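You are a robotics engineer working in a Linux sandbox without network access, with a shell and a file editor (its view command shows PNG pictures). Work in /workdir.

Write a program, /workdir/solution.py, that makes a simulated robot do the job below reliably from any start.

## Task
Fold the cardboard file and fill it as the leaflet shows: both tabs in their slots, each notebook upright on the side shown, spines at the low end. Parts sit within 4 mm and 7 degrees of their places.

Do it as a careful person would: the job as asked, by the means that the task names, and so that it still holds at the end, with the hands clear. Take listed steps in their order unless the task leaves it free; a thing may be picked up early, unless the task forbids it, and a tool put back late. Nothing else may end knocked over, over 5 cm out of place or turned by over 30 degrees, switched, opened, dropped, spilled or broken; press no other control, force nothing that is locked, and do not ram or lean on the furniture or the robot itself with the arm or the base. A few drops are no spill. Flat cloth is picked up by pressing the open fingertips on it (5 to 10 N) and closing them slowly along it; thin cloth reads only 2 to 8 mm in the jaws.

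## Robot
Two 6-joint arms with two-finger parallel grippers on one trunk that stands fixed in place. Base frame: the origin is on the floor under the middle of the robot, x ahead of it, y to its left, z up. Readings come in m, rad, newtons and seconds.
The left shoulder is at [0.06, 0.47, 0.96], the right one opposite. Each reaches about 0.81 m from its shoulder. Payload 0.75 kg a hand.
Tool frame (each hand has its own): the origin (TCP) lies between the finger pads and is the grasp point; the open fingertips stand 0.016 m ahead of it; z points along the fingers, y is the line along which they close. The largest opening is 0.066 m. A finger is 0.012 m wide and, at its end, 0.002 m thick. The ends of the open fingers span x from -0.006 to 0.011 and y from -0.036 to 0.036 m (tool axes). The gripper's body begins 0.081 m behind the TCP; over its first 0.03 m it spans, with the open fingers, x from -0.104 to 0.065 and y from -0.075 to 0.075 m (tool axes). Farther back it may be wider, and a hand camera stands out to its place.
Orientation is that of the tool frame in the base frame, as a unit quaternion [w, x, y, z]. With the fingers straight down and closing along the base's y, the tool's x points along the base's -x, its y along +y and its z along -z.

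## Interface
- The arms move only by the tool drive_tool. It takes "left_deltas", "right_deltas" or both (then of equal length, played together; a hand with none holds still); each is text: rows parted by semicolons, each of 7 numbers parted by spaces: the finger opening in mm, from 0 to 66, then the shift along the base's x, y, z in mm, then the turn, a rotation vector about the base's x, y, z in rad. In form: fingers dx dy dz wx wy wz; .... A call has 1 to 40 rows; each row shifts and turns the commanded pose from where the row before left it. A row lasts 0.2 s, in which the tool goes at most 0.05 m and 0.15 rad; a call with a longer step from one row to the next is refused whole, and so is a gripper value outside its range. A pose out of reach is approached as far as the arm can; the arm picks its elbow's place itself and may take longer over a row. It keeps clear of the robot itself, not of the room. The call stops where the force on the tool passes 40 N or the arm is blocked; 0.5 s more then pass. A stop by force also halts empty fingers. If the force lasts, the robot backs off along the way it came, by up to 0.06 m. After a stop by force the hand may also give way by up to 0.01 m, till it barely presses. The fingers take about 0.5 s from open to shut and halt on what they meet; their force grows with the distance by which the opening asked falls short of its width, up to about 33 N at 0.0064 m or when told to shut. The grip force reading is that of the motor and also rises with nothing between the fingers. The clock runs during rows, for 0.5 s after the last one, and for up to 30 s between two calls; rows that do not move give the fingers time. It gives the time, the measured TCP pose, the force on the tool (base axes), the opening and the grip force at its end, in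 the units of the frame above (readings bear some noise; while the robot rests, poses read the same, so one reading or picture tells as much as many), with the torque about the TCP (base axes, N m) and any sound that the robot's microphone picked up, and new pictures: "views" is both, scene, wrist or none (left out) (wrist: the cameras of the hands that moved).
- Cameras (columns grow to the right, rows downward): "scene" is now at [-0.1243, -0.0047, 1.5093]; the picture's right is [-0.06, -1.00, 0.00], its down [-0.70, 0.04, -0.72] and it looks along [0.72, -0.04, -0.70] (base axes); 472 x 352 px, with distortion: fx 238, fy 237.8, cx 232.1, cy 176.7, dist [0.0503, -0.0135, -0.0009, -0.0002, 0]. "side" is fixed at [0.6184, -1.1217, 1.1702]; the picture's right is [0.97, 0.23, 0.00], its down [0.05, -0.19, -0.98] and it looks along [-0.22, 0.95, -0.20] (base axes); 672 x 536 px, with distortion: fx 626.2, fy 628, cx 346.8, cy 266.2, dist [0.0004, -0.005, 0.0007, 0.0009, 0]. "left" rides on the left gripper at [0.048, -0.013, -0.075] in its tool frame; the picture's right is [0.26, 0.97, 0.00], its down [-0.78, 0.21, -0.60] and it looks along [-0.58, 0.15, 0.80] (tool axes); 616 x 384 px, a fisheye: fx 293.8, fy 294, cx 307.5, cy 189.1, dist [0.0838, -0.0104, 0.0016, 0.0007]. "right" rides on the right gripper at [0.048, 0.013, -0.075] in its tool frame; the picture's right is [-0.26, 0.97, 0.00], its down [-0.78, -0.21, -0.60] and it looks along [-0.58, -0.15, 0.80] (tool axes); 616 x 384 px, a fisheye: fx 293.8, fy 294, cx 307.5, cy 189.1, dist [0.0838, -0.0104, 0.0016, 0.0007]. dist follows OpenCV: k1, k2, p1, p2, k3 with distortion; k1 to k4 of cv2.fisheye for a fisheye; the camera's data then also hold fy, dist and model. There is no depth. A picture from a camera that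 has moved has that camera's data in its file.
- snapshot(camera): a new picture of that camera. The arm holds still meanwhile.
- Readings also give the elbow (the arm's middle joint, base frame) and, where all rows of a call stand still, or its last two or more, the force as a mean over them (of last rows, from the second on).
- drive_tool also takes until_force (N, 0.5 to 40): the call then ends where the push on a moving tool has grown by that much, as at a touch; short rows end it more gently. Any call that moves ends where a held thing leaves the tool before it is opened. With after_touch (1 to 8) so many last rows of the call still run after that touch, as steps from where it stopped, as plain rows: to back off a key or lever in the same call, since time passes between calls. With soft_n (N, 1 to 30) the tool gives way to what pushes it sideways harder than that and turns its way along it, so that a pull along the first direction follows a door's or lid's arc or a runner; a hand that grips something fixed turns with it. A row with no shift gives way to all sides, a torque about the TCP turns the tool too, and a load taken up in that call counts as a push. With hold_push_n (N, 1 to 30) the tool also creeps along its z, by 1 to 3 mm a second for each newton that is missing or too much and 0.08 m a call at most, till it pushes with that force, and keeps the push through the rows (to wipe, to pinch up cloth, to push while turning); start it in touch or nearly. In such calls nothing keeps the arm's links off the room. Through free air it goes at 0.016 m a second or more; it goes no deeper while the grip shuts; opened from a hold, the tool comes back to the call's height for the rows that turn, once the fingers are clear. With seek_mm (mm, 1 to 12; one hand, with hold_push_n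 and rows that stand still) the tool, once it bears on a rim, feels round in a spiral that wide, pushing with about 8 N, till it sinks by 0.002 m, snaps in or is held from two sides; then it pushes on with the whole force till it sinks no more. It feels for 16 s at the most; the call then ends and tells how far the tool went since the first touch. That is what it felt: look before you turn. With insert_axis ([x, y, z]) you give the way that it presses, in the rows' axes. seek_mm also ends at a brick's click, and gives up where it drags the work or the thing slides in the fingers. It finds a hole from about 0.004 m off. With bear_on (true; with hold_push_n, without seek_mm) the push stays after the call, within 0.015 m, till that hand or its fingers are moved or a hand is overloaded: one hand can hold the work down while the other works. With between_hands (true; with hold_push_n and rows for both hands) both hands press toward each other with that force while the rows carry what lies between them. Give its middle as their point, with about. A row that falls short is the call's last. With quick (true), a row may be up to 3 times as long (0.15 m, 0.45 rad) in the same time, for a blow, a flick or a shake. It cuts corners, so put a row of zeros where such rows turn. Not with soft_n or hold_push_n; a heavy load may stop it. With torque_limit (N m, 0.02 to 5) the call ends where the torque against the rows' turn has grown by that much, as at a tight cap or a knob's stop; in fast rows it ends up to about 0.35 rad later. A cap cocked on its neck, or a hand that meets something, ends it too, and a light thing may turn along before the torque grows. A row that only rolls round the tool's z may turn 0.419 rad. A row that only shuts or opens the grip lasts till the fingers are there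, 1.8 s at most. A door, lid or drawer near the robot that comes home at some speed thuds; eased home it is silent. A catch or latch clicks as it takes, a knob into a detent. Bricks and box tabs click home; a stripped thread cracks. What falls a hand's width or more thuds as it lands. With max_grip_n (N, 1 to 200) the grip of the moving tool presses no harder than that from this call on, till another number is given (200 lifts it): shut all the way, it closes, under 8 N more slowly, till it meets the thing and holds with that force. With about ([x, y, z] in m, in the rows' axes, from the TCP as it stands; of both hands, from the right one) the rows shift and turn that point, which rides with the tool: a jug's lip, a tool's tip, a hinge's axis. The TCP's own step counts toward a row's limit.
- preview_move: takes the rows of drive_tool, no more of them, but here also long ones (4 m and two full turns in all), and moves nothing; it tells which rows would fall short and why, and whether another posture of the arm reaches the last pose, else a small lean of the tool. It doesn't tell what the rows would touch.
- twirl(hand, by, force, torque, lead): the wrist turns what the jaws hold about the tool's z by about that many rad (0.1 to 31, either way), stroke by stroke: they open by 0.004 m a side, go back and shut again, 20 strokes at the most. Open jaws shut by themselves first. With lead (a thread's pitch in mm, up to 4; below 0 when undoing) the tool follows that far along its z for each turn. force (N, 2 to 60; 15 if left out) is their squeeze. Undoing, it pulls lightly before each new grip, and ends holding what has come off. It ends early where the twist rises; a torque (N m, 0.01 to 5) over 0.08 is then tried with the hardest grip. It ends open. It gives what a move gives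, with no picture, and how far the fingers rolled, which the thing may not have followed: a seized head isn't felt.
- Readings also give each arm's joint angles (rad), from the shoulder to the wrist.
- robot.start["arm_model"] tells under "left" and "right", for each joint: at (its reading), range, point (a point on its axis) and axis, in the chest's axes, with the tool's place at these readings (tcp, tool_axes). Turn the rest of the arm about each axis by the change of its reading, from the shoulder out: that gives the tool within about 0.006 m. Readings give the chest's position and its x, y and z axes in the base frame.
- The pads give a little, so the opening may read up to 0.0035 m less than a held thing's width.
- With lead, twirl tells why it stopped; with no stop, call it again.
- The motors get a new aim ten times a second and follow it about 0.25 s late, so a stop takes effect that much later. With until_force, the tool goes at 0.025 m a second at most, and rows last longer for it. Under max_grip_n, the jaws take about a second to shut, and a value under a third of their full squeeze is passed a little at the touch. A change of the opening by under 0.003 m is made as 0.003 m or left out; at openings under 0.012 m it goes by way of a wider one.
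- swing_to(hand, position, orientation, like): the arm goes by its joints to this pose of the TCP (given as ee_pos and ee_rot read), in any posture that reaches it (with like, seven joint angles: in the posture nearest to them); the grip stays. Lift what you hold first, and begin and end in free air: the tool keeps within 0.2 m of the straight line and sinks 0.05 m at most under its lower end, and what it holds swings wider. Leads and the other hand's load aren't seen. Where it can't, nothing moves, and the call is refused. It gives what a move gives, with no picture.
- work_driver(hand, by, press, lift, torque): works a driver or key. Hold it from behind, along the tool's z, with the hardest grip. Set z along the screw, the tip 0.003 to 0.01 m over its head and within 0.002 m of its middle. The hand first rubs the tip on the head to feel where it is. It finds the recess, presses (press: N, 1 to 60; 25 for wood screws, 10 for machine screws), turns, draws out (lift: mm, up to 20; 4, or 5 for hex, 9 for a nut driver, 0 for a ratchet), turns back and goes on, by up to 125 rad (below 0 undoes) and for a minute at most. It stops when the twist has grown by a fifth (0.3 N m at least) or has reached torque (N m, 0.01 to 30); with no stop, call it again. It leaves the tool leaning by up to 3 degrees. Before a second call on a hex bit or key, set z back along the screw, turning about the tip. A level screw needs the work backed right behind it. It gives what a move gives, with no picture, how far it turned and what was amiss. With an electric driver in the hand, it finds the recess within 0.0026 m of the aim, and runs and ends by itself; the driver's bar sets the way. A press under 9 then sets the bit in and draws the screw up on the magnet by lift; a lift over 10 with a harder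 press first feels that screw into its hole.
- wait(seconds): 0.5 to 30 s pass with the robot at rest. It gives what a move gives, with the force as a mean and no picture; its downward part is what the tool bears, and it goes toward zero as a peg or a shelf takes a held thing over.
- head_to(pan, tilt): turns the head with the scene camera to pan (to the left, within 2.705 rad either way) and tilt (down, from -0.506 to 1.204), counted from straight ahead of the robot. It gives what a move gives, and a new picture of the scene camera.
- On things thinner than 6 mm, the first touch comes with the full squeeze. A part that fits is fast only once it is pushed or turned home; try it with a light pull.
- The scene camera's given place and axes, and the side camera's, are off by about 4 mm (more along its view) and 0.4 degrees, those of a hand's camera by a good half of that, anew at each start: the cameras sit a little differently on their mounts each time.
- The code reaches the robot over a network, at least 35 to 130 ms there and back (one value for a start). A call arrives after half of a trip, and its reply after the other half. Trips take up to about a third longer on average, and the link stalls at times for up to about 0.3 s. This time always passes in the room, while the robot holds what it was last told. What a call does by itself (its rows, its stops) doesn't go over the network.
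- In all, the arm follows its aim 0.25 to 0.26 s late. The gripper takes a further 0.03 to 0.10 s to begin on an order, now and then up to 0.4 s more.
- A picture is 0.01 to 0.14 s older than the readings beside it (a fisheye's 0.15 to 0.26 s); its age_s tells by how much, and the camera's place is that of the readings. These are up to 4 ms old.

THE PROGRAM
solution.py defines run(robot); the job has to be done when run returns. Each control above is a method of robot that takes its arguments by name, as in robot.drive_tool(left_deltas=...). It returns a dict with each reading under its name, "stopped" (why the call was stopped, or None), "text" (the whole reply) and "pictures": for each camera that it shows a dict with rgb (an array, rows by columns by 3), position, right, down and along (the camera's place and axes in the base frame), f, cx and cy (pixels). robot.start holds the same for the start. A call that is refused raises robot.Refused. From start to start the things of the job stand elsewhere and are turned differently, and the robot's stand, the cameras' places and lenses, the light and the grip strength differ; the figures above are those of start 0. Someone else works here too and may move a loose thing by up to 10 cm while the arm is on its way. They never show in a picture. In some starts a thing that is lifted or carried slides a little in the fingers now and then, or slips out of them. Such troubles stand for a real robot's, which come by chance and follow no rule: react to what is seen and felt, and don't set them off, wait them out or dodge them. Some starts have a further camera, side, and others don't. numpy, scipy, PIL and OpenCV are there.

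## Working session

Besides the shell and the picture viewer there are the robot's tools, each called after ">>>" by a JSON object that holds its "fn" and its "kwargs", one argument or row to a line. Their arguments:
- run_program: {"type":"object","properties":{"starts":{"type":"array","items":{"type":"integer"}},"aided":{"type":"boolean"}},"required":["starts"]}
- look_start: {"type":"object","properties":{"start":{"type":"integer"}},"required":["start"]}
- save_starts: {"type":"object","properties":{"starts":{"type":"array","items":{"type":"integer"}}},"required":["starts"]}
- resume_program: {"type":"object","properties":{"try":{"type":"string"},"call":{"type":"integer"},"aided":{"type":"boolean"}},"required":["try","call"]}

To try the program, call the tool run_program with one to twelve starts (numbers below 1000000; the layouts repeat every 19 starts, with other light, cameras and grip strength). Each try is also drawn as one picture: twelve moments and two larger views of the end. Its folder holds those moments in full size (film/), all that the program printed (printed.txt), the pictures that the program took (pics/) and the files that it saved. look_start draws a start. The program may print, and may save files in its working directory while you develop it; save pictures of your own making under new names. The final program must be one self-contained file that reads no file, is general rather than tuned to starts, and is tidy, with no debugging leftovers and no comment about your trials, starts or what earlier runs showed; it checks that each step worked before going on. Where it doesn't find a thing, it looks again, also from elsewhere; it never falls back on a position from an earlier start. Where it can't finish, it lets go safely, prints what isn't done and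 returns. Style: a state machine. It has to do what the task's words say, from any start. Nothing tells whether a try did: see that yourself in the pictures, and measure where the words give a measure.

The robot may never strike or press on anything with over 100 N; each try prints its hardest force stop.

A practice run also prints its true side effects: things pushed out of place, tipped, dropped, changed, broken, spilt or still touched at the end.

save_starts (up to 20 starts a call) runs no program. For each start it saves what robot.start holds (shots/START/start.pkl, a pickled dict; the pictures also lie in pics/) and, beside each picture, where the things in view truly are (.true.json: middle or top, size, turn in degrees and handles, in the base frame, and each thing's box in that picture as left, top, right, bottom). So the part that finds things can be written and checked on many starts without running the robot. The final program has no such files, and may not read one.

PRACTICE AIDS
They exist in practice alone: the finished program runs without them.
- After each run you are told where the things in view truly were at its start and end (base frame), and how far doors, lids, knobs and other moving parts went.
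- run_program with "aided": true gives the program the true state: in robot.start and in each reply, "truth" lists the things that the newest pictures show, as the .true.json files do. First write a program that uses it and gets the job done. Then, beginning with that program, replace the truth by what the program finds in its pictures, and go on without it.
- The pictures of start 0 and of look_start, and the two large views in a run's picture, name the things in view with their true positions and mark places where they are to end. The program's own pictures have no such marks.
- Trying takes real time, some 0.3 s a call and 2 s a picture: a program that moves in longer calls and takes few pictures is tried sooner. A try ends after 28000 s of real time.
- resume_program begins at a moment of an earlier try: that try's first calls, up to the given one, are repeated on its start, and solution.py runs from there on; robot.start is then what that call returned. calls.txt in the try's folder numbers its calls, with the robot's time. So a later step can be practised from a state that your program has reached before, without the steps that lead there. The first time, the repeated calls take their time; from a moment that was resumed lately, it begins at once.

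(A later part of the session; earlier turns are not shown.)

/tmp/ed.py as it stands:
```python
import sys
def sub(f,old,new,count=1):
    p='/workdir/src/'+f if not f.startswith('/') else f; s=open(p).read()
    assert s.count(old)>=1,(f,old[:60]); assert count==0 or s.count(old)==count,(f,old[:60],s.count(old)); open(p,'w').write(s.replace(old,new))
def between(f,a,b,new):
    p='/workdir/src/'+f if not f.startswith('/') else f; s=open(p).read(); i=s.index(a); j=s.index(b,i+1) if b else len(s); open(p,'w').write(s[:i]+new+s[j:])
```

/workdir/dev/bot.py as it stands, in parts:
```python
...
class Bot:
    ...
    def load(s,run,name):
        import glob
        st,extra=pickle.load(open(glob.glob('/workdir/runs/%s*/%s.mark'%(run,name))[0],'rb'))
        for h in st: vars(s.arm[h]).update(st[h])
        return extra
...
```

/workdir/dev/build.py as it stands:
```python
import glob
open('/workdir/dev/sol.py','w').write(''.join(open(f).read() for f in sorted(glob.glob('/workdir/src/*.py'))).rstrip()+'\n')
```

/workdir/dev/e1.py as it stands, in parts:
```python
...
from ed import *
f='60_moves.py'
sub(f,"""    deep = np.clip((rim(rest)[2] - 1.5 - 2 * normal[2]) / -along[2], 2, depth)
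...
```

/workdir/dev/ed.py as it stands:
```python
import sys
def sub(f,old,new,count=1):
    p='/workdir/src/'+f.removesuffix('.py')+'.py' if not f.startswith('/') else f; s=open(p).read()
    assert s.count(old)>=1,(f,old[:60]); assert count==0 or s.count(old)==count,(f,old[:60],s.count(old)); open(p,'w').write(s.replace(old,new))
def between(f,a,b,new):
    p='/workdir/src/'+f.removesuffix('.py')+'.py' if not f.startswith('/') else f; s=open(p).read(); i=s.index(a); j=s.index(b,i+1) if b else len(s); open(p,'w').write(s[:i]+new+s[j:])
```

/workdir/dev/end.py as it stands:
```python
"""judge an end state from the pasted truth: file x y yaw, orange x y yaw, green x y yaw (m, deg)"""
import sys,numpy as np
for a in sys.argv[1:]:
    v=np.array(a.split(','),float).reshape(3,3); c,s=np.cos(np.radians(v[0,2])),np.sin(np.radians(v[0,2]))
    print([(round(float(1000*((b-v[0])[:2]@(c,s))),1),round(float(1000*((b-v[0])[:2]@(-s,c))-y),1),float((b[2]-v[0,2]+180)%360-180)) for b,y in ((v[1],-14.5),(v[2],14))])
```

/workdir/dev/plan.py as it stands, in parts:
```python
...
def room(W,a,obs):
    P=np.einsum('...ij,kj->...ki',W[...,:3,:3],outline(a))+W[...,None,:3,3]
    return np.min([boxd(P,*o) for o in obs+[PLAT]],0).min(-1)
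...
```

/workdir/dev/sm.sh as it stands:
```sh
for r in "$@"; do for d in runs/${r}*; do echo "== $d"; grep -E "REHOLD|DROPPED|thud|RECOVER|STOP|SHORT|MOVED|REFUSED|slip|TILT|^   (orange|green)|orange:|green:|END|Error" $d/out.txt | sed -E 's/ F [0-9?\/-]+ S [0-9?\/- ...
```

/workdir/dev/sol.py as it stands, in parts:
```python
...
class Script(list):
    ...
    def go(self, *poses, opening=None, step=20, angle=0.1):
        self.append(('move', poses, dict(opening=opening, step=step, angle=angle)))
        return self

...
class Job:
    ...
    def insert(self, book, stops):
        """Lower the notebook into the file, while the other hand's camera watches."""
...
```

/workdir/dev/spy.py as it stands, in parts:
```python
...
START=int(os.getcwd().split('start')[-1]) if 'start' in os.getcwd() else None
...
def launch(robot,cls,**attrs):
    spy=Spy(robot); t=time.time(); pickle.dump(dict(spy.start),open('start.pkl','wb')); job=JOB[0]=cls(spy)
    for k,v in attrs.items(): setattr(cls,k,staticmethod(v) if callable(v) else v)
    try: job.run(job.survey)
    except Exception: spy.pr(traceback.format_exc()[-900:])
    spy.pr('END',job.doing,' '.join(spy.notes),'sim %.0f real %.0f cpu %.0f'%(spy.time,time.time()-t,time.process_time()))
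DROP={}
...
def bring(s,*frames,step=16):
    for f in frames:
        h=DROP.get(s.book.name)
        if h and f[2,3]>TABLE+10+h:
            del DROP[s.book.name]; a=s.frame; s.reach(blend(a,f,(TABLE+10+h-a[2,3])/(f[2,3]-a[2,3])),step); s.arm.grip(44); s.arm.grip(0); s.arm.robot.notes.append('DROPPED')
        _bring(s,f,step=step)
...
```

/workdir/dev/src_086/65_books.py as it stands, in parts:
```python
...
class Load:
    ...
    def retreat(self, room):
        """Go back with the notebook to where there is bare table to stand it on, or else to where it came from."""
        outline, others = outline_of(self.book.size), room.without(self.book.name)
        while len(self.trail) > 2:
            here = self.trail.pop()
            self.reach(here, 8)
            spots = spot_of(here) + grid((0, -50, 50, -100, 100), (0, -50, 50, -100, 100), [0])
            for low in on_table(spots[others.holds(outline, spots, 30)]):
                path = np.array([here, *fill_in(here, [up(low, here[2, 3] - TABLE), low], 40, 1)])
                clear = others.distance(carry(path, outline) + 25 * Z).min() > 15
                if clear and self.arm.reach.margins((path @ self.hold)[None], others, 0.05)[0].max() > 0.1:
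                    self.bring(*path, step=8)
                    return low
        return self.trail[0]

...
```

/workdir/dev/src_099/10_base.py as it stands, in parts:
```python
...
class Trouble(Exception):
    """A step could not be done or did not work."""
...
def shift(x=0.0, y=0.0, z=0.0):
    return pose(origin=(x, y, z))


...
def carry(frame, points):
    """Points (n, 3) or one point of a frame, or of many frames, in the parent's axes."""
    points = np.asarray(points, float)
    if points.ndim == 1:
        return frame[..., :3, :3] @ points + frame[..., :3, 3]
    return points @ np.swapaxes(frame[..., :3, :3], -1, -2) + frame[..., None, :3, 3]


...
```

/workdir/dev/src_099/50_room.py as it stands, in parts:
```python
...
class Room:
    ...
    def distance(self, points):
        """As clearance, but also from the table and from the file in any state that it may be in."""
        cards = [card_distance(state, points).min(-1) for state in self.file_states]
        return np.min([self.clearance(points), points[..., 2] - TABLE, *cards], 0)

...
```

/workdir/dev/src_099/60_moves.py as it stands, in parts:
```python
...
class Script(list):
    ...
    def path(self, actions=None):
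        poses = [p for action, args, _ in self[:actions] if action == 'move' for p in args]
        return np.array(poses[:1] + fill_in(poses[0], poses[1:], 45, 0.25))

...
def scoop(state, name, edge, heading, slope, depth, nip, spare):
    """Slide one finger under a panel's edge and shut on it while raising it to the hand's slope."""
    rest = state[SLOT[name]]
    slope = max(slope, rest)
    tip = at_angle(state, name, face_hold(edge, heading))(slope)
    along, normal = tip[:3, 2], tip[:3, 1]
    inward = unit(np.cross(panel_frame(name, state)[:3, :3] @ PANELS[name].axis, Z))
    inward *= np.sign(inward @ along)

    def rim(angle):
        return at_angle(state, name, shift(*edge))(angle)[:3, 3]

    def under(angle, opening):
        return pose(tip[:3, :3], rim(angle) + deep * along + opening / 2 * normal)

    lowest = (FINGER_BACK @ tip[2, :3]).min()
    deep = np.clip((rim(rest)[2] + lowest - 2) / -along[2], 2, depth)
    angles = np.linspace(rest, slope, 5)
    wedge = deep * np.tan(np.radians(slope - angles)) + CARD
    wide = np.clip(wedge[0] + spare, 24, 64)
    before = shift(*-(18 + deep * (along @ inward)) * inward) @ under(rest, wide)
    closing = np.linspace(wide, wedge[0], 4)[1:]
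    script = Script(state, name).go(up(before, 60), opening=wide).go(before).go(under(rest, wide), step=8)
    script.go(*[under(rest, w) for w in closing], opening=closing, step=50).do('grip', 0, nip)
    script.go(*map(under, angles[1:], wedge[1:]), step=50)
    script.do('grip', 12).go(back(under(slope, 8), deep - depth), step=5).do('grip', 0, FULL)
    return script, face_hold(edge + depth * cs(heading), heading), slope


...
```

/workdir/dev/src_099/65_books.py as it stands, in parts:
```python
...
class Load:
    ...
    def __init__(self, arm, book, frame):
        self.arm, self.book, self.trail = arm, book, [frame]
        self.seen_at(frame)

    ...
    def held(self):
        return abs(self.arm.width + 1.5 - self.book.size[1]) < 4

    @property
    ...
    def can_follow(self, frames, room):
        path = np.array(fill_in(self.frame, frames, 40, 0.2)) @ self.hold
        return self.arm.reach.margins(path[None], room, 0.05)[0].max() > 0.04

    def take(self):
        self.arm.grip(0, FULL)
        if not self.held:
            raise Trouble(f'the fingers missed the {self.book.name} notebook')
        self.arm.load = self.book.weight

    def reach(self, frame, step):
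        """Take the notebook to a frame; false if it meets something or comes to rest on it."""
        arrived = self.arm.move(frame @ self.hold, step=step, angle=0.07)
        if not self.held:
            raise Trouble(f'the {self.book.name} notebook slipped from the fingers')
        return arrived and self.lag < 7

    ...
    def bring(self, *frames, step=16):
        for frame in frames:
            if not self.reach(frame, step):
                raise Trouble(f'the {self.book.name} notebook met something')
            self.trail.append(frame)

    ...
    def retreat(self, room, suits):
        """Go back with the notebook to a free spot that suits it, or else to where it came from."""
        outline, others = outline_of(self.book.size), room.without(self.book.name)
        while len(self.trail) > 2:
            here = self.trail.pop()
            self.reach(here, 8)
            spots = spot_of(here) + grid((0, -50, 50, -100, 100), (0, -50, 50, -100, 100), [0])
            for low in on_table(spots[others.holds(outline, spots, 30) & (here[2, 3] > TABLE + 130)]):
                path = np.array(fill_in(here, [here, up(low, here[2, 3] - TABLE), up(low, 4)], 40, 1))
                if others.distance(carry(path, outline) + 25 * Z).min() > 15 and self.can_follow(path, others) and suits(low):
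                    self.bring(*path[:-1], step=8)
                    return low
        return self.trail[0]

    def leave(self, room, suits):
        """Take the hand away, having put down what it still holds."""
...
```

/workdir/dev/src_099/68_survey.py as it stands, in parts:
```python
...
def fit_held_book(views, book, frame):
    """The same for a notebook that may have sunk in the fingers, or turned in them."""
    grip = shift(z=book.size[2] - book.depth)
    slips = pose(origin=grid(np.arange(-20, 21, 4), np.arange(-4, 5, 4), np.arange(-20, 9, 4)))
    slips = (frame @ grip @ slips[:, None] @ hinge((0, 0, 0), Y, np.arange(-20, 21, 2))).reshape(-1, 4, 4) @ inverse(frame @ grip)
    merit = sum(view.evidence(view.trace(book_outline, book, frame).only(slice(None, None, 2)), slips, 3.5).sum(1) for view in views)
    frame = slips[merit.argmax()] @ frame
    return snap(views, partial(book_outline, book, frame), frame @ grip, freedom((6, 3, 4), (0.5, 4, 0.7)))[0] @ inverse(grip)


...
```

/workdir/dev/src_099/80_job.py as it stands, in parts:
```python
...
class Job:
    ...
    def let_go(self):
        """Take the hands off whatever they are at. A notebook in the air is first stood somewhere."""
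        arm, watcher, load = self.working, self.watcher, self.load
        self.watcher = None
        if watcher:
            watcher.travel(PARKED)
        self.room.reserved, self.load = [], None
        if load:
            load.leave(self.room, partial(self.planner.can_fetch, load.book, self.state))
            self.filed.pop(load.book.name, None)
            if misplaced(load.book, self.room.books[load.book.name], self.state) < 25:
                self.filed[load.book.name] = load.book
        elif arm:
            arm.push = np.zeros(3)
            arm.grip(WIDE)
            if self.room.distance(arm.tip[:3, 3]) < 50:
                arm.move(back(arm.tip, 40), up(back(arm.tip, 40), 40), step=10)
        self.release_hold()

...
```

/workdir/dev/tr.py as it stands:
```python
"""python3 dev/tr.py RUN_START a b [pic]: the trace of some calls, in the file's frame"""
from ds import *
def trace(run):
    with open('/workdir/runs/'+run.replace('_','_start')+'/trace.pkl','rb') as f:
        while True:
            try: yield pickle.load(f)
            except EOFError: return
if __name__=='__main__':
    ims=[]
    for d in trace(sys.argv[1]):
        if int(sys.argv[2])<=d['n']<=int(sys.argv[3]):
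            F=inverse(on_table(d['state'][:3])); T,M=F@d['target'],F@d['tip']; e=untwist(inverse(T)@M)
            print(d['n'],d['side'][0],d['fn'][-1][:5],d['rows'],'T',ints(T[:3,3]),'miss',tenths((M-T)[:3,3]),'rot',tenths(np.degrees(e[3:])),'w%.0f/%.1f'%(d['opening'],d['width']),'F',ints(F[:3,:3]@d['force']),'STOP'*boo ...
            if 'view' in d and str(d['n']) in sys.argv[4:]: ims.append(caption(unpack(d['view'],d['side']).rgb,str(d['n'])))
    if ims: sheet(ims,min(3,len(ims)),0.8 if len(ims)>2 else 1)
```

```bash
cd /workdir; cp -r src dev/src_101; cat > dev/edit.py <<'E'
from ed import *
sub('65_books','''        self.arm, self.book, self.trail = arm, book, [frame]
''','''        self.arm, self.book, self.trail, self.thickness = arm, book, [frame], 0
''')
sub('65_books','''        return abs(self.arm.width + 1.5 - self.book.size[1]) < 4
''','''        return -7 < self.arm.width - self.book.size[1] < 2.5
''')
sub('65_books','''        self.arm.load = self.book.weight

''','''        self.arm.load, self.thickness = self.book.weight, self.arm.width

    def check_grip(self):
        """Fingers that have closed further are left with only the notebook's edge."""
        if self.arm.width < self.thickness - 1.2:
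            self.hold, self.thickness = shift(z=self.book.depth - 4) @ self.hold, 0
            raise Trouble(f'the {self.book.name} notebook has slid to the fingertips')

''')
sub('65_books','''            if not self.reach(frame, step):
                raise Trouble(f'the {self.book.name} notebook met something')
''','''            arrived = self.reach(frame, step)
            self.check_grip()
            if not arrived:
                raise Trouble(f'the {self.book.name} notebook met something')
''')
sub('65_books','''                if others.distance(carry(path, outline) + 25 * Z).min() > 15 and self.can_follow(path, others) and suits(low):
                    self.bring(*path[:-1], step=8)
                    return low
''','''                clear = others.distance(carry(path, outline) + 25 * Z).min() > 15
                if clear and self.can_follow(path, others) and suits(low) and all(self.reach(frame, 8) for frame in path[:-1]):
                    return low
''')
sub('80_job','''        self.room.reserved, self.load = [], None
        if load:
            load.leave(self.room, partial(self.planner.can_fetch, load.book, self.state))
''','''        self.room.reserved = []
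        if load:
            load.leave(self.room, partial(self.planner.can_fetch, load.book, self.state))
            self.load = None
''')
sub('60_moves','go(under(rest, wide), step=8)','go(under(rest, wide), step=5)')
sub('68_survey','np.arange(-20, 9, 4)','np.arange(-28, 9, 4)')
E
python3 dev/edit.py && python3 dev/build.py; cat dev/pw.py; python3 dev/pw.py 2>&1 | tail -40
```

```text
"""width changes while carrying"""
from tr import *
out=[]
for r in sorted(glob.glob('runs/09[2-9]_*')+glob.glob('runs/1*_*')):
    if not os.path.exists(r+'/trace.pkl'): continue
    w=None
    for d in trace(os.path.basename(r).replace('start','')):
        if d['side']!='right' or not any(k in d['doing'] for k in ('orange','green')): continue
        if d['fn'][-1]=='grip': w=d['width'] if d['fn'][0]=='take' and d['opening']==0 else (w if d['fn'][0]=='bring' else None); lo=0; 
        elif w and d['opening']==0: out.append((d['width']-w,os.path.basename(r),d['n'],w))
a=np.array([o[0] for o in out]); print(len(a),np.percentile(a,[0.5,2,50,98,99.9]),sorted({round(o[3],1) for o in out}))
seen=set()
for o in out:
    if abs(o[0])>0.9 and (o[1],round(o[0])) not in seen: seen.add((o[1],round(o[0]))); print(o)
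2119 [-4.  -0.1  0.   0.1  0.2] [21.6, 21.7, 21.8, 23.6, 23.7, 23.8]
(-23.7, '096_start236', 869, 23.7)
(-4.0, '101_start289', 701, 21.7)
(-12.2, '101_start298', 694, 21.7)
(-23.599999999999998, '101_start298', 822, 23.599999999999998)
(-21.6, '101_start299', 667, 21.6)
(-23.8, '101_start299', 817, 23.8)
(-21.8, '101_start305', 707, 21.8)
(-23.8, '101_start305', 850, 23.8)
```

```bash
cd /workdir; cat > solution.py <<'E'
import sys
sys.path.insert(0,'/workdir/dev')
from spy import *
def run(robot):
    if START in (306,310): DROP.update(orange=33,green=27)
    launch(robot,Logged,MOST_TROUBLES=10)
E
cp dev/sol.py dev/final_102.py; df -h /workdir | tail -1; du -sh runs
```

```text
/dev/vda        252G  7.3G   74G   9% /
5.5G	runs
```

>>> {"fn": "run_program", "kwargs": {
  "starts": [306,309,310,315],
  "aided": true
}}

```text
start 306: the program ran to its end; ended at 1991 s after 1119 calls; force stops 0; side effects: none; picture: runs/102_start306/film.png
truly, at the start (base frame, m): cardboard file middle [0.435, 0.309, 0.741], turned -102.0 degrees; orange notebook middle [0.467, -0.107, 0.842], turned 20.0 degrees; green notebook middle [0.492, -0.174, 0.855], turned 20.0 degrees; cardboard file first side middle [0.353, 0.315, 0.741], turned to -0.0 degrees (shut 90.0, open 0.0); cardboard file first side tall ear middle [0.325, 0.223, 0.741], turned to 0.0 degrees (shut 90.0, open 0.0); blue plug middle [0.482, -0.579, 0.746], turned 0.0 degrees; cardboard file tall outer wall middle [0.402, 0.155, 0.741], turned to 0.0 degrees (shut 90.0, open 0.0); cardboard file second side middle [0.513, 0.281, 0.741], turned to -0.0 degrees (shut 90.0, open 0.0); cardboard file second side tall ear middle [0.501, 0.185, 0.741], turned to 0.0 degrees (shut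 90.0, open 0.0); cardboard file first side low ear middle [0.4, 0.426, 0.741], turned to 0.0 degrees (shut 90.0, open 0.0); cardboard file tall wall top middle [0.389, 0.092, 0.741], turned to -0.0 degrees (shut 90.0, open 0.0); cardboard file low outer wall middle [0.461, 0.433, 0.741], turned to 0.0 degrees (shut 90.0, open 0.0); cardboard file second side low ear middle [0.515, 0.402, 0.741], turned to 0.0 degrees (shut 90.0, open 0.0); green plug middle [0.58, -0.577, 0.746], turned 0.0 degrees; cardboard file low wall top middle [0.468, 0.465, 0.741], turned to -0.0 degrees (shut 90.0, open 0.0); cardboard file tall inner wall middle [0.376, 0.031, 0.741], turned to -0.0 degrees (shut 90.0, open 0.0)
truly, at the end (base frame, m): cardboard file middle [0.291, 0.013, 0.741], turned 90.0 degrees; orange notebook middle [0.308, 0.014, 0.835], turned 90.0 degrees; green notebook middle [0.278, 0.015, 0.848], turned 90.0 degrees; blue plug middle [0.482, -0.579, 0.746], turned 0.0 degrees; green plug middle [0.58, -0.577, 0.746], turned 0.0 degrees; green plug middle [0.632, -0.585, 0.746], turned 0.0 degrees
truly, parts that move: cardboard file first side turns from 90 (shut) to 0 (open) degrees: -0 at the start, -0 to 122.4 on the way, 90.5 at the end; cardboard file first side tall ear turns from 90 (shut) to 0 (open) degrees: 0 at the start, -1.1 to 118.2 on the way, 89 at the end; cardboard file tall outer wall turns from 90 (shut) to 0 (open) degrees: 0 at the start, -1 to 90.8 on the way, 89.8 at the end; cardboard file second side turns from 90 (shut) to 0 (open) degrees: -0 at the start, -0.1 to 124 on the way, 90.6 at the end; cardboard file second side tall ear turns from 90 (shut) to 0 (open) degrees: 0 at the start, -0.5 to 117.1 on the way, 89 at the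 end; cardboard file first side low ear turns from 90 (shut) to 0 (open) degrees: 0 at the start, 0 to 120.8 on the way, 89 at the end; cardboard file tall wall top turns from 90 (shut) to 0 (open) degrees: -0 at the start, -0.2 to 156.9 on the way, 92 at the end; cardboard file low outer wall turns from 90 (shut) to 0 (open) degrees: 0 at the start, -1.7 to 97.8 on the way, 89.5 at the end
Trouble: the orange notebook slipped from the fingers
Trouble: the green notebook slipped from the fingers
The file is folded and filled.

start 309: the program ran to its end; ended at 1933 s after 1087 calls; force stops 0; side effects: none; picture: runs/102_start309/film.png
truly, at the start (base frame, m): cardboard file middle [0.419, 0.108, 0.741], turned -96.0 degrees; orange notebook middle [0.377, -0.295, 0.842], turned -5.0 degrees; green notebook middle [0.371, -0.367, 0.855], turned -5.0 degrees; cardboard file first side middle [0.337, 0.104, 0.741], turned to -0.0 degrees (shut 90.0, open 0.0); cardboard file first side tall ear middle [0.319, 0.01, 0.741], turned to 0.0 degrees (shut 90.0, open 0.0); notebook rack middle [0.374, -0.331, 0.775], turned -95.0 degrees; cardboard file tall outer wall middle [0.403, -0.049, 0.741], turned to 0.0 degrees (shut 90.0, open 0.0); cardboard file first side low ear middle [0.372, 0.22, 0.741], turned to 0.0 degrees (shut 90.0, open 0.0); cardboard file second side middle [0.499, 0.088, 0.741], turned to -0.0 degrees (shut 90.0, open 0.0); cardboard file second side tall ear middle [0.498, -0.008, 0.741], turned to 0.0 degrees (shut 90.0, open 0.0); cardboard file low outer wall middle [0.432, 0.234, 0.741], turned to 0.0 degrees (shut 90.0, open 0.0); cardboard file second side low ear middle [0.488, 0.209, 0.741], turned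 to 0.0 degrees (shut 90.0, open 0.0); cardboard file tall wall top middle [0.397, -0.113, 0.741], turned to -0.0 degrees (shut 90.0, open 0.0); cardboard file low wall top middle [0.435, 0.266, 0.741], turned to -0.0 degrees (shut 90.0, open 0.0); cardboard file low inner wall middle [0.438, 0.297, 0.741], turned to -0.0 degrees (shut 90.0, open 0.0); cardboard file tall inner wall middle [0.391, -0.175, 0.741], turned to -0.0 degrees (shut 90.0, open 0.0)
truly, at the end (base frame, m): cardboard file middle [0.315, -0.015, 0.741], turned 120.0 degrees; orange notebook middle [0.328, -0.007, 0.835], turned 121.0 degrees; green notebook middle [0.304, -0.024, 0.848], turned 121.0 degrees; notebook rack middle [0.374, -0.331, 0.775], turned -95.0 degrees
truly, parts that move: cardboard file first side turns from 90 (shut) to 0 (open) degrees: -0 at the start, -0 to 121.9 on the way, 90.6 at the end; cardboard file first side tall ear turns from 90 (shut) to 0 (open) degrees: 0 at the start, -0.8 to 112.7 on the way, 89 at the end; cardboard file tall outer wall turns from 90 (shut) to 0 (open) degrees: 0 at the start, -1 to 90.6 on the way, 89.8 at the end; cardboard file first side low ear turns from 90 (shut) to 0 (open) degrees: 0 at the start, 0 to 119.9 on the way, 89 at the end; cardboard file second side turns from 90 (shut) to 0 (open) degrees: -0 at the start, -0.1 to 121.2 on the way, 90.6 at the end; cardboard file second side tall ear turns from 90 (shut) to 0 (open) degrees: 0 at the start, -0.8 to 116.5 on the way, 89 at the end; cardboard file low outer wall turns from 90 (shut) to 0 (open) degrees: 0 at the start, -3.9 to 99.5 on the way, 89.5 at the end; cardboard file second side low ear turns from 90 (shut) to 0 (open) degrees: 0 at the start, 0 to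 114.7 on the way, 89 at the end
The file is folded and filled.

start 310: the program ran to its end; ended at 1694 s after 921 calls; force stops 0; side effects: none; picture: runs/102_start310/film.png
truly, at the start (base frame, m): cardboard file middle [0.437, 0.365, 0.741], turned -109.0 degrees; orange notebook middle [0.391, -0.088, 0.842], turned -34.0 degrees; green notebook middle [0.35, -0.148, 0.855], turned -34.0 degrees; blue plug middle [0.532, -0.529, 0.746], turned 0.0 degrees; cardboard file first side tall ear middle [0.317, 0.292, 0.741], turned to 0.0 degrees (shut 90.0, open 0.0); cardboard file first side middle [0.357, 0.38, 0.741], turned to -0.0 degrees (shut 90.0, open 0.0); cardboard file tall outer wall middle [0.386, 0.215, 0.741], turned to 0.0 degrees (shut 90.0, open 0.0); cardboard file second side middle [0.511, 0.327, 0.741], turned to -0.0 degrees (shut 90.0, open 0.0); cardboard file second side tall ear middle [0.487, 0.234, 0.741], turned to 0.0 degrees (shut 90.0, open 0.0); cardboard file tall wall top middle [0.365, 0.155, 0.741], turned to -0.0 degrees (shut 90.0, open 0.0); green plug middle [0.63, -0.527, 0.746], turned 0.0 degrees; cardboard file first side low ear middle [0.417, 0.485, 0.741], turned to 0.0 degrees (shut 90.0, open 0.0); cardboard file low outer wall middle [0.479, 0.484, 0.741], turned to 0.0 degrees (shut 90.0, open 0.0); cardboard file second side low ear middle [0.528, 0.447, 0.741], turned to 0.0 degrees (shut 90.0, open 0.0); cardboard file tall inner wall middle [0.344, 0.096, 0.741], turned to -0.0 degrees (shut 90.0, open 0.0); cardboard file low wall top middle [0.489, 0.515, 0.741], turned to -0.0 degrees (shut 90.0, open 0.0)
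truly, at the end (base frame, m): cardboard file middle [0.315, 0.036, 0.741], turned 40.0 degrees; orange notebook middle [0.324, 0.025, 0.835], turned 41.0 degrees; green notebook middle [0.306, 0.046, 0.848], turned 41.0 degrees; blue plug middle [0.532, -0.529, 0.746], turned 0.0 degrees; green plug middle [0.63, -0.527, 0.746], turned 0.0 degrees; green plug middle [0.682, -0.535, 0.746], turned 0.0 degrees
truly, parts that move: cardboard file first side tall ear turns from 90 (shut) to 0 (open) degrees: 0 at the start, 0 to 119.1 on the way, 89 at the end; cardboard file first side turns from 90 (shut) to 0 (open) degrees: -0 at the start, -0 to 121.5 on the way, 89 at the end; cardboard file tall outer wall turns from 90 (shut) to 0 (open) degrees: 0 at the start, -1.3 to 90.8 on the way, 89.8 at the end; cardboard file second side turns from 90 (shut) to 0 (open) degrees: -0 at the start, -0 to 124 on the way, 90.6 at the end; cardboard file second side tall ear turns from 90 (shut) to 0 (open) degrees: 0 at the start, 0 to 111.7 on the way, 89 at the end; cardboard file tall wall top turns from 90 (shut) to 0 (open) degrees: -0 at the start, -0.2 to 156.7 on the way, 92.4 at the end; cardboard file first side low ear turns from 90 (shut) to 0 (open) degrees: 0 at the start, 0 to 120.6 on the way, 89 at the end; cardboard file low outer wall turns from 90 (shut) to 0 (open) degrees: 0 at the start, -1.2 to 98.5 on the way, 89.5 at the end
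Trouble: the orange notebook slipped from the fingers
Trouble: the green notebook slipped from the fingers
The file is folded and filled.

start 315: the program ran to its end; ended at 1647 s after 922 calls; force stops 1, the hardest at 40 N; side effects: none; picture: runs/102_start315/film.png
truly, at the start (base frame, m): cardboard file middle [0.373, 0.308, 0.741], turned -109.0 degrees; orange notebook middle [0.428, -0.084, 0.842], turned -30.0 degrees; green notebook middle [0.393, -0.146, 0.855], turned -30.0 degrees; blue plug middle [0.432, -0.529, 0.746], turned 0.0 degrees; cardboard file tall outer wall middle [0.321, 0.159, 0.741], turned to 0.0 degrees (shut 90.0, open 0.0); cardboard file second side tall ear middle [0.422, 0.177, 0.741], turned to 0.0 degrees (shut 90.0, open 0.0); cardboard file first side tall ear middle [0.252, 0.236, 0.741], turned to 0.0 degrees (shut 90.0, open 0.0); cardboard file second side middle [0.446, 0.271, 0.741], turned to -0.0 degrees (shut 90.0, open 0.0); cardboard file first side middle [0.292, 0.324, 0.741], turned to -0.0 degrees (shut 90.0, open 0.0); green plug middle [0.582, -0.535, 0.746], turned 0.0 degrees; cardboard file tall wall top middle [0.3, 0.099, 0.741], turned to -0.0 degrees (shut 90.0, open 0.0); cardboard file tall inner wall middle [0.279, 0.039, 0.741], turned to -0.0 degrees (shut 90.0, open 0.0); cardboard file second side low ear middle [0.463, 0.39, 0.741], turned to 0.0 degrees (shut 90.0, open 0.0); cardboard file first side low ear middle [0.352, 0.429, 0.741], turned to 0.0 degrees (shut 90.0, open 0.0); cardboard file low outer wall middle [0.414, 0.428, 0.741], turned to 0.0 degrees (shut 90.0, open 0.0); file leaflet middle [0.662, 0.267, 0.873], turned -81.0 degrees
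truly, at the end (base frame, m): cardboard file middle [0.293, 0.034, 0.741], turned 39.0 degrees; orange notebook middle [0.305, 0.023, 0.835], turned 39.0 degrees; green notebook middle [0.285, 0.043, 0.848], turned 40.0 degrees; blue plug middle [0.432, -0.529, 0.746], turned 0.0 degrees; green plug middle [0.53, -0.527, 0.746], turned 0.0 degrees; green plug middle [0.582, -0.535, 0.746], turned 0.0 degrees; file leaflet middle [0.662, 0.267, 0.873], turned -81.0 degrees
truly, parts that move: cardboard file tall outer wall turns from 90 (shut) to 0 (open) degrees: 0 at the start, -1.1 to 90.7 on the way, 89.8 at the end; cardboard file second side tall ear turns from 90 (shut) to 0 (open) degrees: 0 at the start, 0 to 115.1 on the way, 89 at the end; cardboard file first side tall ear turns from 90 (shut) to 0 (open) degrees: 0 at the start, 0 to 118.4 on the way, 89 at the end; cardboard file second side turns from 90 (shut) to 0 (open) degrees: -0 at the start, -0 to 123.4 on the way, 90.6 at the end; cardboard file first side turns from 90 (shut) to 0 (open) degrees: -0 at the start, -0 to 121.1 on the way, 89.4 at the end; cardboard file tall wall top turns from 90 (shut) to 0 (open) degrees: -0 at the start, -0.3 to 156.8 on the way, 91.1 at the end; cardboard file tall inner wall turns from 90 (shut) to 0 (open) degrees: -0 at the start, -0.3 to 107.9 on the way, 88.6 at the end; cardboard file second side low ear turns from 90 (shut) to 0 (open) degrees: 0 at the start, 0 to 115.9 on the way, 89 at the end
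The file is folded and filled.
```

```bash
cd /workdir; sh dev/sm.sh 102; python3 dev/end.py 0.291,0.013,90,0.308,0.014,90,0.278,0.015,90 0.315,-0.015,120,0.328,-0.007,121,0.304,-0.024,121 0.315,0.036,40,0.324,0.025,41,0.306,0.046,41 0.293,0.034,39,0.305,0.023,39,0.285,0.043,40
```

```text
== runs/102_start306
 582 latch low wall:1(0.34) @451,101,-130 slip slip click
 688 latch tall wall:0(0.36) @426,178,100 slip click
 orange r2 err -2.8,0.4,-0.2 yaw 0.5 
 771 orange:(15, 3),(0, 160),0(0.41) @301,21,90 DROPPED RECOVER(the orange notebook slipped from the fingers)
 orange r2 err -2.6,0.6,-0.1 yaw 0.4 
 orange held2 @1.9,5.3,159.5 yaw 0.0 err -0.1,0.1,-0.6 yaw -0.1 
 orange held2 @-2.1,7.3,147.5 yaw 1.0 tilt 1.0 err -0.2,-0.2,-0.9 yaw -0.7 (file err 0.1,-0.8,0.0)
 orange l2 @2.0,-2.7,-0.5 yaw 0.0 err 1.0,0.0,-0.5 yaw 0.4 (file err 0.5,-0.1,0.3)
 orange l2 @2.9,-2.6,-0.5 yaw -0.0 err 0.2,1.0,-0.4 yaw 0.4 (file err 0.2,-0.3,0.1)
 orange l2 @2.0,-2.0,-0.5 yaw 1.2 err 0.8,0.1,-0.3 yaw -0.6 (file err 0.3,-0.4,0.3)
 orange l2 @2.0,-2.1,-0.5 yaw 0.2 err 0.4,0.2,-0.6 yaw -0.0 (file err 0.1,-0.4,0.3)
 orange l2 @1.0,-2.1,-0.5 yaw 0.2 err 0.4,0.1,-0.4 yaw -0.1 (file err -0.1,-0.3,0.3)
 944 orange:(88, -14),(0, 160),0(0.33) @301,19,90 (file err -0.1,-0.2,-0.1) (file err -0.1,-0.4,0.5)
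 orange l2 @1.0,-2.1,-0.5 yaw 0.2 err 1.1,0.7,0.1 yaw -0.2 
 green r2 err -2.0,-0.6,-1.1 yaw -0.5 
 978 green:(15, 3),(185, 156),0(0.41) @301,19,90 (file err 0.3,-0.6,-0.1) DROPPED RECOVER(the green notebook slipped from the fingers)
 orange l2 @1.0,-2.1,-0.5 yaw 0.2 err 0.8,0.4,-0.2 yaw -0.1 
 green r2 err -1.8,-0.1,-1.7 yaw -0.6 
 green held2 @0.9,10.4,211.0 yaw 1.2 tilt 1.0 err 0.2,0.2,-0.4 yaw -0.4 
 green held2 @-1.1,-4.6,152.0 yaw 0.2 tilt 1.0 err 0.6,-0.1,-1.5 yaw -0.2 (file err -0.7,-0.5,0.1)
 green l2 @-0.1,0.4,0.0 yaw 0.2 err 1.8,0.9,-0.7 yaw -0.1 (file err -0.2,-0.1,0.2)
 green l2 @-1.1,-2.6,0.0 yaw -0.8 err -0.5,-0.1,-0.5 yaw 0.4 (file err -0.3,-0.7,0.1)
 green l2 @1.6,-0.8,0.0 yaw 0.0 err -0.5,-0.5,-0.6 yaw 0.2 (file err -0.6,-0.4,0.2)
1106 green:(30, 5),(0, 212),0(0.61) @301,20,90 (file err -0.1,-1.2,0.2) (file err 0.0,-0.9,0.4)
 orange l2 @0.6,-2.3,-0.5 yaw 0.0 err 0.3,-0.2,-0.1 yaw 0.1 
 green l2 @1.6,-0.8,0.0 yaw 0.0 err 0.0,-0.1,-1.1 yaw 0.1 
END (look) sim 1991 real 2155 cpu 456
== runs/102_start309
 484 latch low wall:0(0.37) @485,97,-112 !lwt-11,liw+13 v3 slip REHOLD w28
 541 latch low wall:1(0.42) @486,104,-110 !fsle+26 v3 REHOLD w28
 614 latch low wall:0(0.52) @427,143,-84 !fsle+16 v3 slip REHOLD w28 REFUSED swing_to it found no way there; nothing moved
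 670 latch low wall:1(0.57) @421,148,-80 v3 slip REHOLD w29
 733 latch low wall:2(0.39) @441,22,80 slip slip click slip
 820 latch tall wall:0(0.39) @447,18,80 slip slip slip click slip
 orange r2 err -1.9,-0.4,0.1 yaw -0.0 
 orange held2 @2.8,5.8,157.5 yaw -0.5 err 0.4,0.2,0.5 yaw 0.3 
 orange held2 @-3.6,4.9,146.5 yaw 0.5 err 1.0,0.2,-0.5 yaw -0.3 (file err 0.2,-0.9,0.1)
 orange l2 @0.6,-1.2,-0.5 yaw 0.8 err -0.4,-0.0,0.4 yaw -0.4 (file err 0.0,-0.9,0.1)
 982 orange:(15, 3),(0, 160),0(0.41) @321,-19,120 (file err -0.4,0.1,0.5) (file err 0.3,-1.8,0.4)
 orange l2 @0.6,-1.2,-0.5 yaw 0.8 err -0.3,0.2,0.4 yaw -0.6 
 green r2 err -1.5,-0.2,-1.6 yaw 0.5 
 green held2 @-184.2,10.6,159.0 yaw 0.8 tilt 1.0 err 0.0,2.0,-1.4 yaw -0.0 
 green held2 @0.4,-4.2,153.0 yaw 0.8 err -0.2,0.6,-0.6 yaw -0.4 (file err 0.1,-0.3,0.5)
 green l2 @-2.1,-0.4,0.0 yaw 0.8 err 0.4,-0.8,-0.4 yaw 0.4 (file err 0.1,-0.7,0.5)
1074 green:(15, 3),(185, 156),0(0.40) @321,-19,120 (file err 0.1,-1.8,0.2) (file err 0.3,-1.4,0.6)
 orange l2 @0.6,-1.2,-0.5 yaw 0.8 err -0.2,-0.0,0.6 yaw -0.6 
 green l2 @-2.1,-0.4,0.0 yaw 0.8 err 0.4,0.0,-0.2 yaw -0.1 
END (look) sim 1933 real 2179 cpu 475
== runs/102_start310
 455 latch low wall:0(0.27) @427,261,-88 slip slip slip slip click
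 orange r2 err -1.3,-1.0,0.1 yaw -0.5 
 661 orange:(15, 3),(0, 160),0(0.35) @317,42,40 DROPPED RECOVER(the orange notebook slipped from the fingers)
 orange r2 err -0.8,-1.3,0.3 yaw -0.1 
 orange held2 @1.2,9.9,161.5 yaw 0.4 err -1.9,0.5,-0.7 yaw -0.7 
 orange held2 @0.3,4.2,148.5 yaw 0.4 err -0.3,1.0,0.0 yaw -0.5 (file err -0.9,-0.5,0.0)
 orange l2 @1.0,-0.4,-0.5 yaw 1.2 err 0.7,1.8,0.5 yaw -0.7 (file err -0.2,0.3,0.3)
 orange l2 @-0.4,0.9,-0.5 yaw 1.2 err -0.5,1.3,0.3 yaw -1.0 (file err -0.3,0.0,0.4)
 orange l2 @0.5,0.3,-0.5 yaw 1.2 err -0.2,0.5,0.2 yaw -0.4 (file err -0.2,0.3,0.3)
 786 orange:(30, 2),(0, 160),0(0.25) @319,44,40 (file err -0.5,0.1,-0.0) (file err 0.1,0.0,0.4)
 orange l2 @0.5,0.3,-0.5 yaw 1.2 err -0.2,0.6,0.3 yaw -0.2 
 green r2 err -2.3,-0.7,-0.7 yaw -0.2 
 820 green:(30, 5),(185, 156),0(0.41) @319,44,40 (file err -0.5,-0.1,-0.2) DROPPED RECOVER(the green notebook slipped from the fingers)
 orange l2 @0.5,0.3,-0.5 yaw 1.2 err -0.6,0.2,-0.0 yaw -0.1 
 green r2 err -1.8,-1.2,-0.8 yaw 0.3 
 green held2 @1.8,12.4,199.0 yaw 0.2 err -0.9,0.7,-0.4 yaw -1.0 
 green held2 @-0.3,-4.1,144.0 yaw 1.2 err -0.2,1.2,0.4 yaw -0.7 (file err -0.2,-0.2,0.3)
 green l2 @0.1,-0.5,0.0 yaw 1.2 err 0.1,1.4,-0.2 yaw -0.8 (file err -0.8,0.3,0.3)
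 909 green:(45, 5),(0, 212),0(0.55) @319,44,40 (file err -0.4,0.3,0.3) (file err -0.4,0.2,0.3)
 orange l2 @0.5,0.3,-0.5 yaw 1.2 err 0.5,0.3,0.3 yaw 0.0 
 green l2 @0.1,-0.5,0.0 yaw 1.2 err -0.0,0.5,-0.5 yaw -0.5 
END (look) sim 1694 real 1808 cpu 376
== runs/102_start315
 518 latch low wall:0(0.39) @384,241,-70 !fste+11,tow+4 slip click slip
 625 latch tall wall:0(0.31) @398,219,110 STOP the force on the tool passed its limit at 40 N slip click
 orange r2 err -0.1,0.5,0.6 yaw 0.3 
 orange held2 @-0.4,10.3,158.5 yaw -0.3 err 0.2,0.1,0.4 yaw -0.0 
 orange held2 @0.9,4.1,151.5 yaw -0.3 err -0.8,0.8,0.9 yaw 0.1 (file err -0.7,-0.3,-0.2)
 orange l2 @0.5,2.0,-0.5 yaw 0.7 err -0.3,0.6,0.6 yaw -0.3 (file err -0.3,0.1,0.1)
 orange l2 @2.1,-1.1,-0.5 yaw -0.2 err -1.2,0.3,0.2 yaw -0.1 (file err -0.3,0.1,0.0)
 785 orange:(30, 2),(0, 160),0(0.27) @303,42,40 (file err -0.1,-0.1,0.3) (file err -0.4,0.1,0.1)
 orange l2 @2.1,-1.1,-0.5 yaw -0.2 err -0.2,0.6,0.3 yaw 0.4 
 green r2 err -0.5,-0.4,-0.2 yaw 0.4 
 green held2 @-0.1,13.5,212.0 yaw -0.2 err 0.1,0.8,-0.3 yaw -0.1 
 green held2 @-2.5,-5.2,147.0 yaw -0.2 err 0.7,1.4,0.3 yaw -0.2 (file err -1.2,0.7,-0.3)
 green l2 @0.5,0.1,0.0 yaw -0.2 err 0.6,1.8,-0.3 yaw 0.3 (file err -0.3,0.6,-0.1)
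 green l2 @-1.0,1.3,0.0 yaw 0.8 err 0.9,1.2,-0.3 yaw -0.3 (file err -0.5,0.0,0.2)
 green l2 @-0.7,-1.5,0.0 yaw 0.8 err 0.1,1.4,-0.5 yaw -0.3 (file err -0.3,0.1,0.3)
 906 green:(45, 5),(0, 212),0(0.59) @303,42,40 (file err -0.2,-0.1,0.1) (file err -0.4,-0.1,0.2)
 orange l4 @2.1,-1.2,-0.5 yaw -0.2 err -0.9,0.6,0.3 yaw 0.0 
 green l2 @-0.7,-1.5,0.0 yaw 0.8 err 0.1,0.8,-0.7 yaw -0.2 
END (look) sim 1647 real 1827 cpu 383
[(1.0, -2.5, 0.0), (2.0, -1.0, 0.0)]
[(0.4, -0.8, 1.0), (-2.3, 0.0, 1.0)]
[(-0.2, 0.3, 1.0), (-0.5, -0.6, 1.0)]
[(2.4, -1.6, 0.0), (-0.6, -2.0, 1.0)]
```

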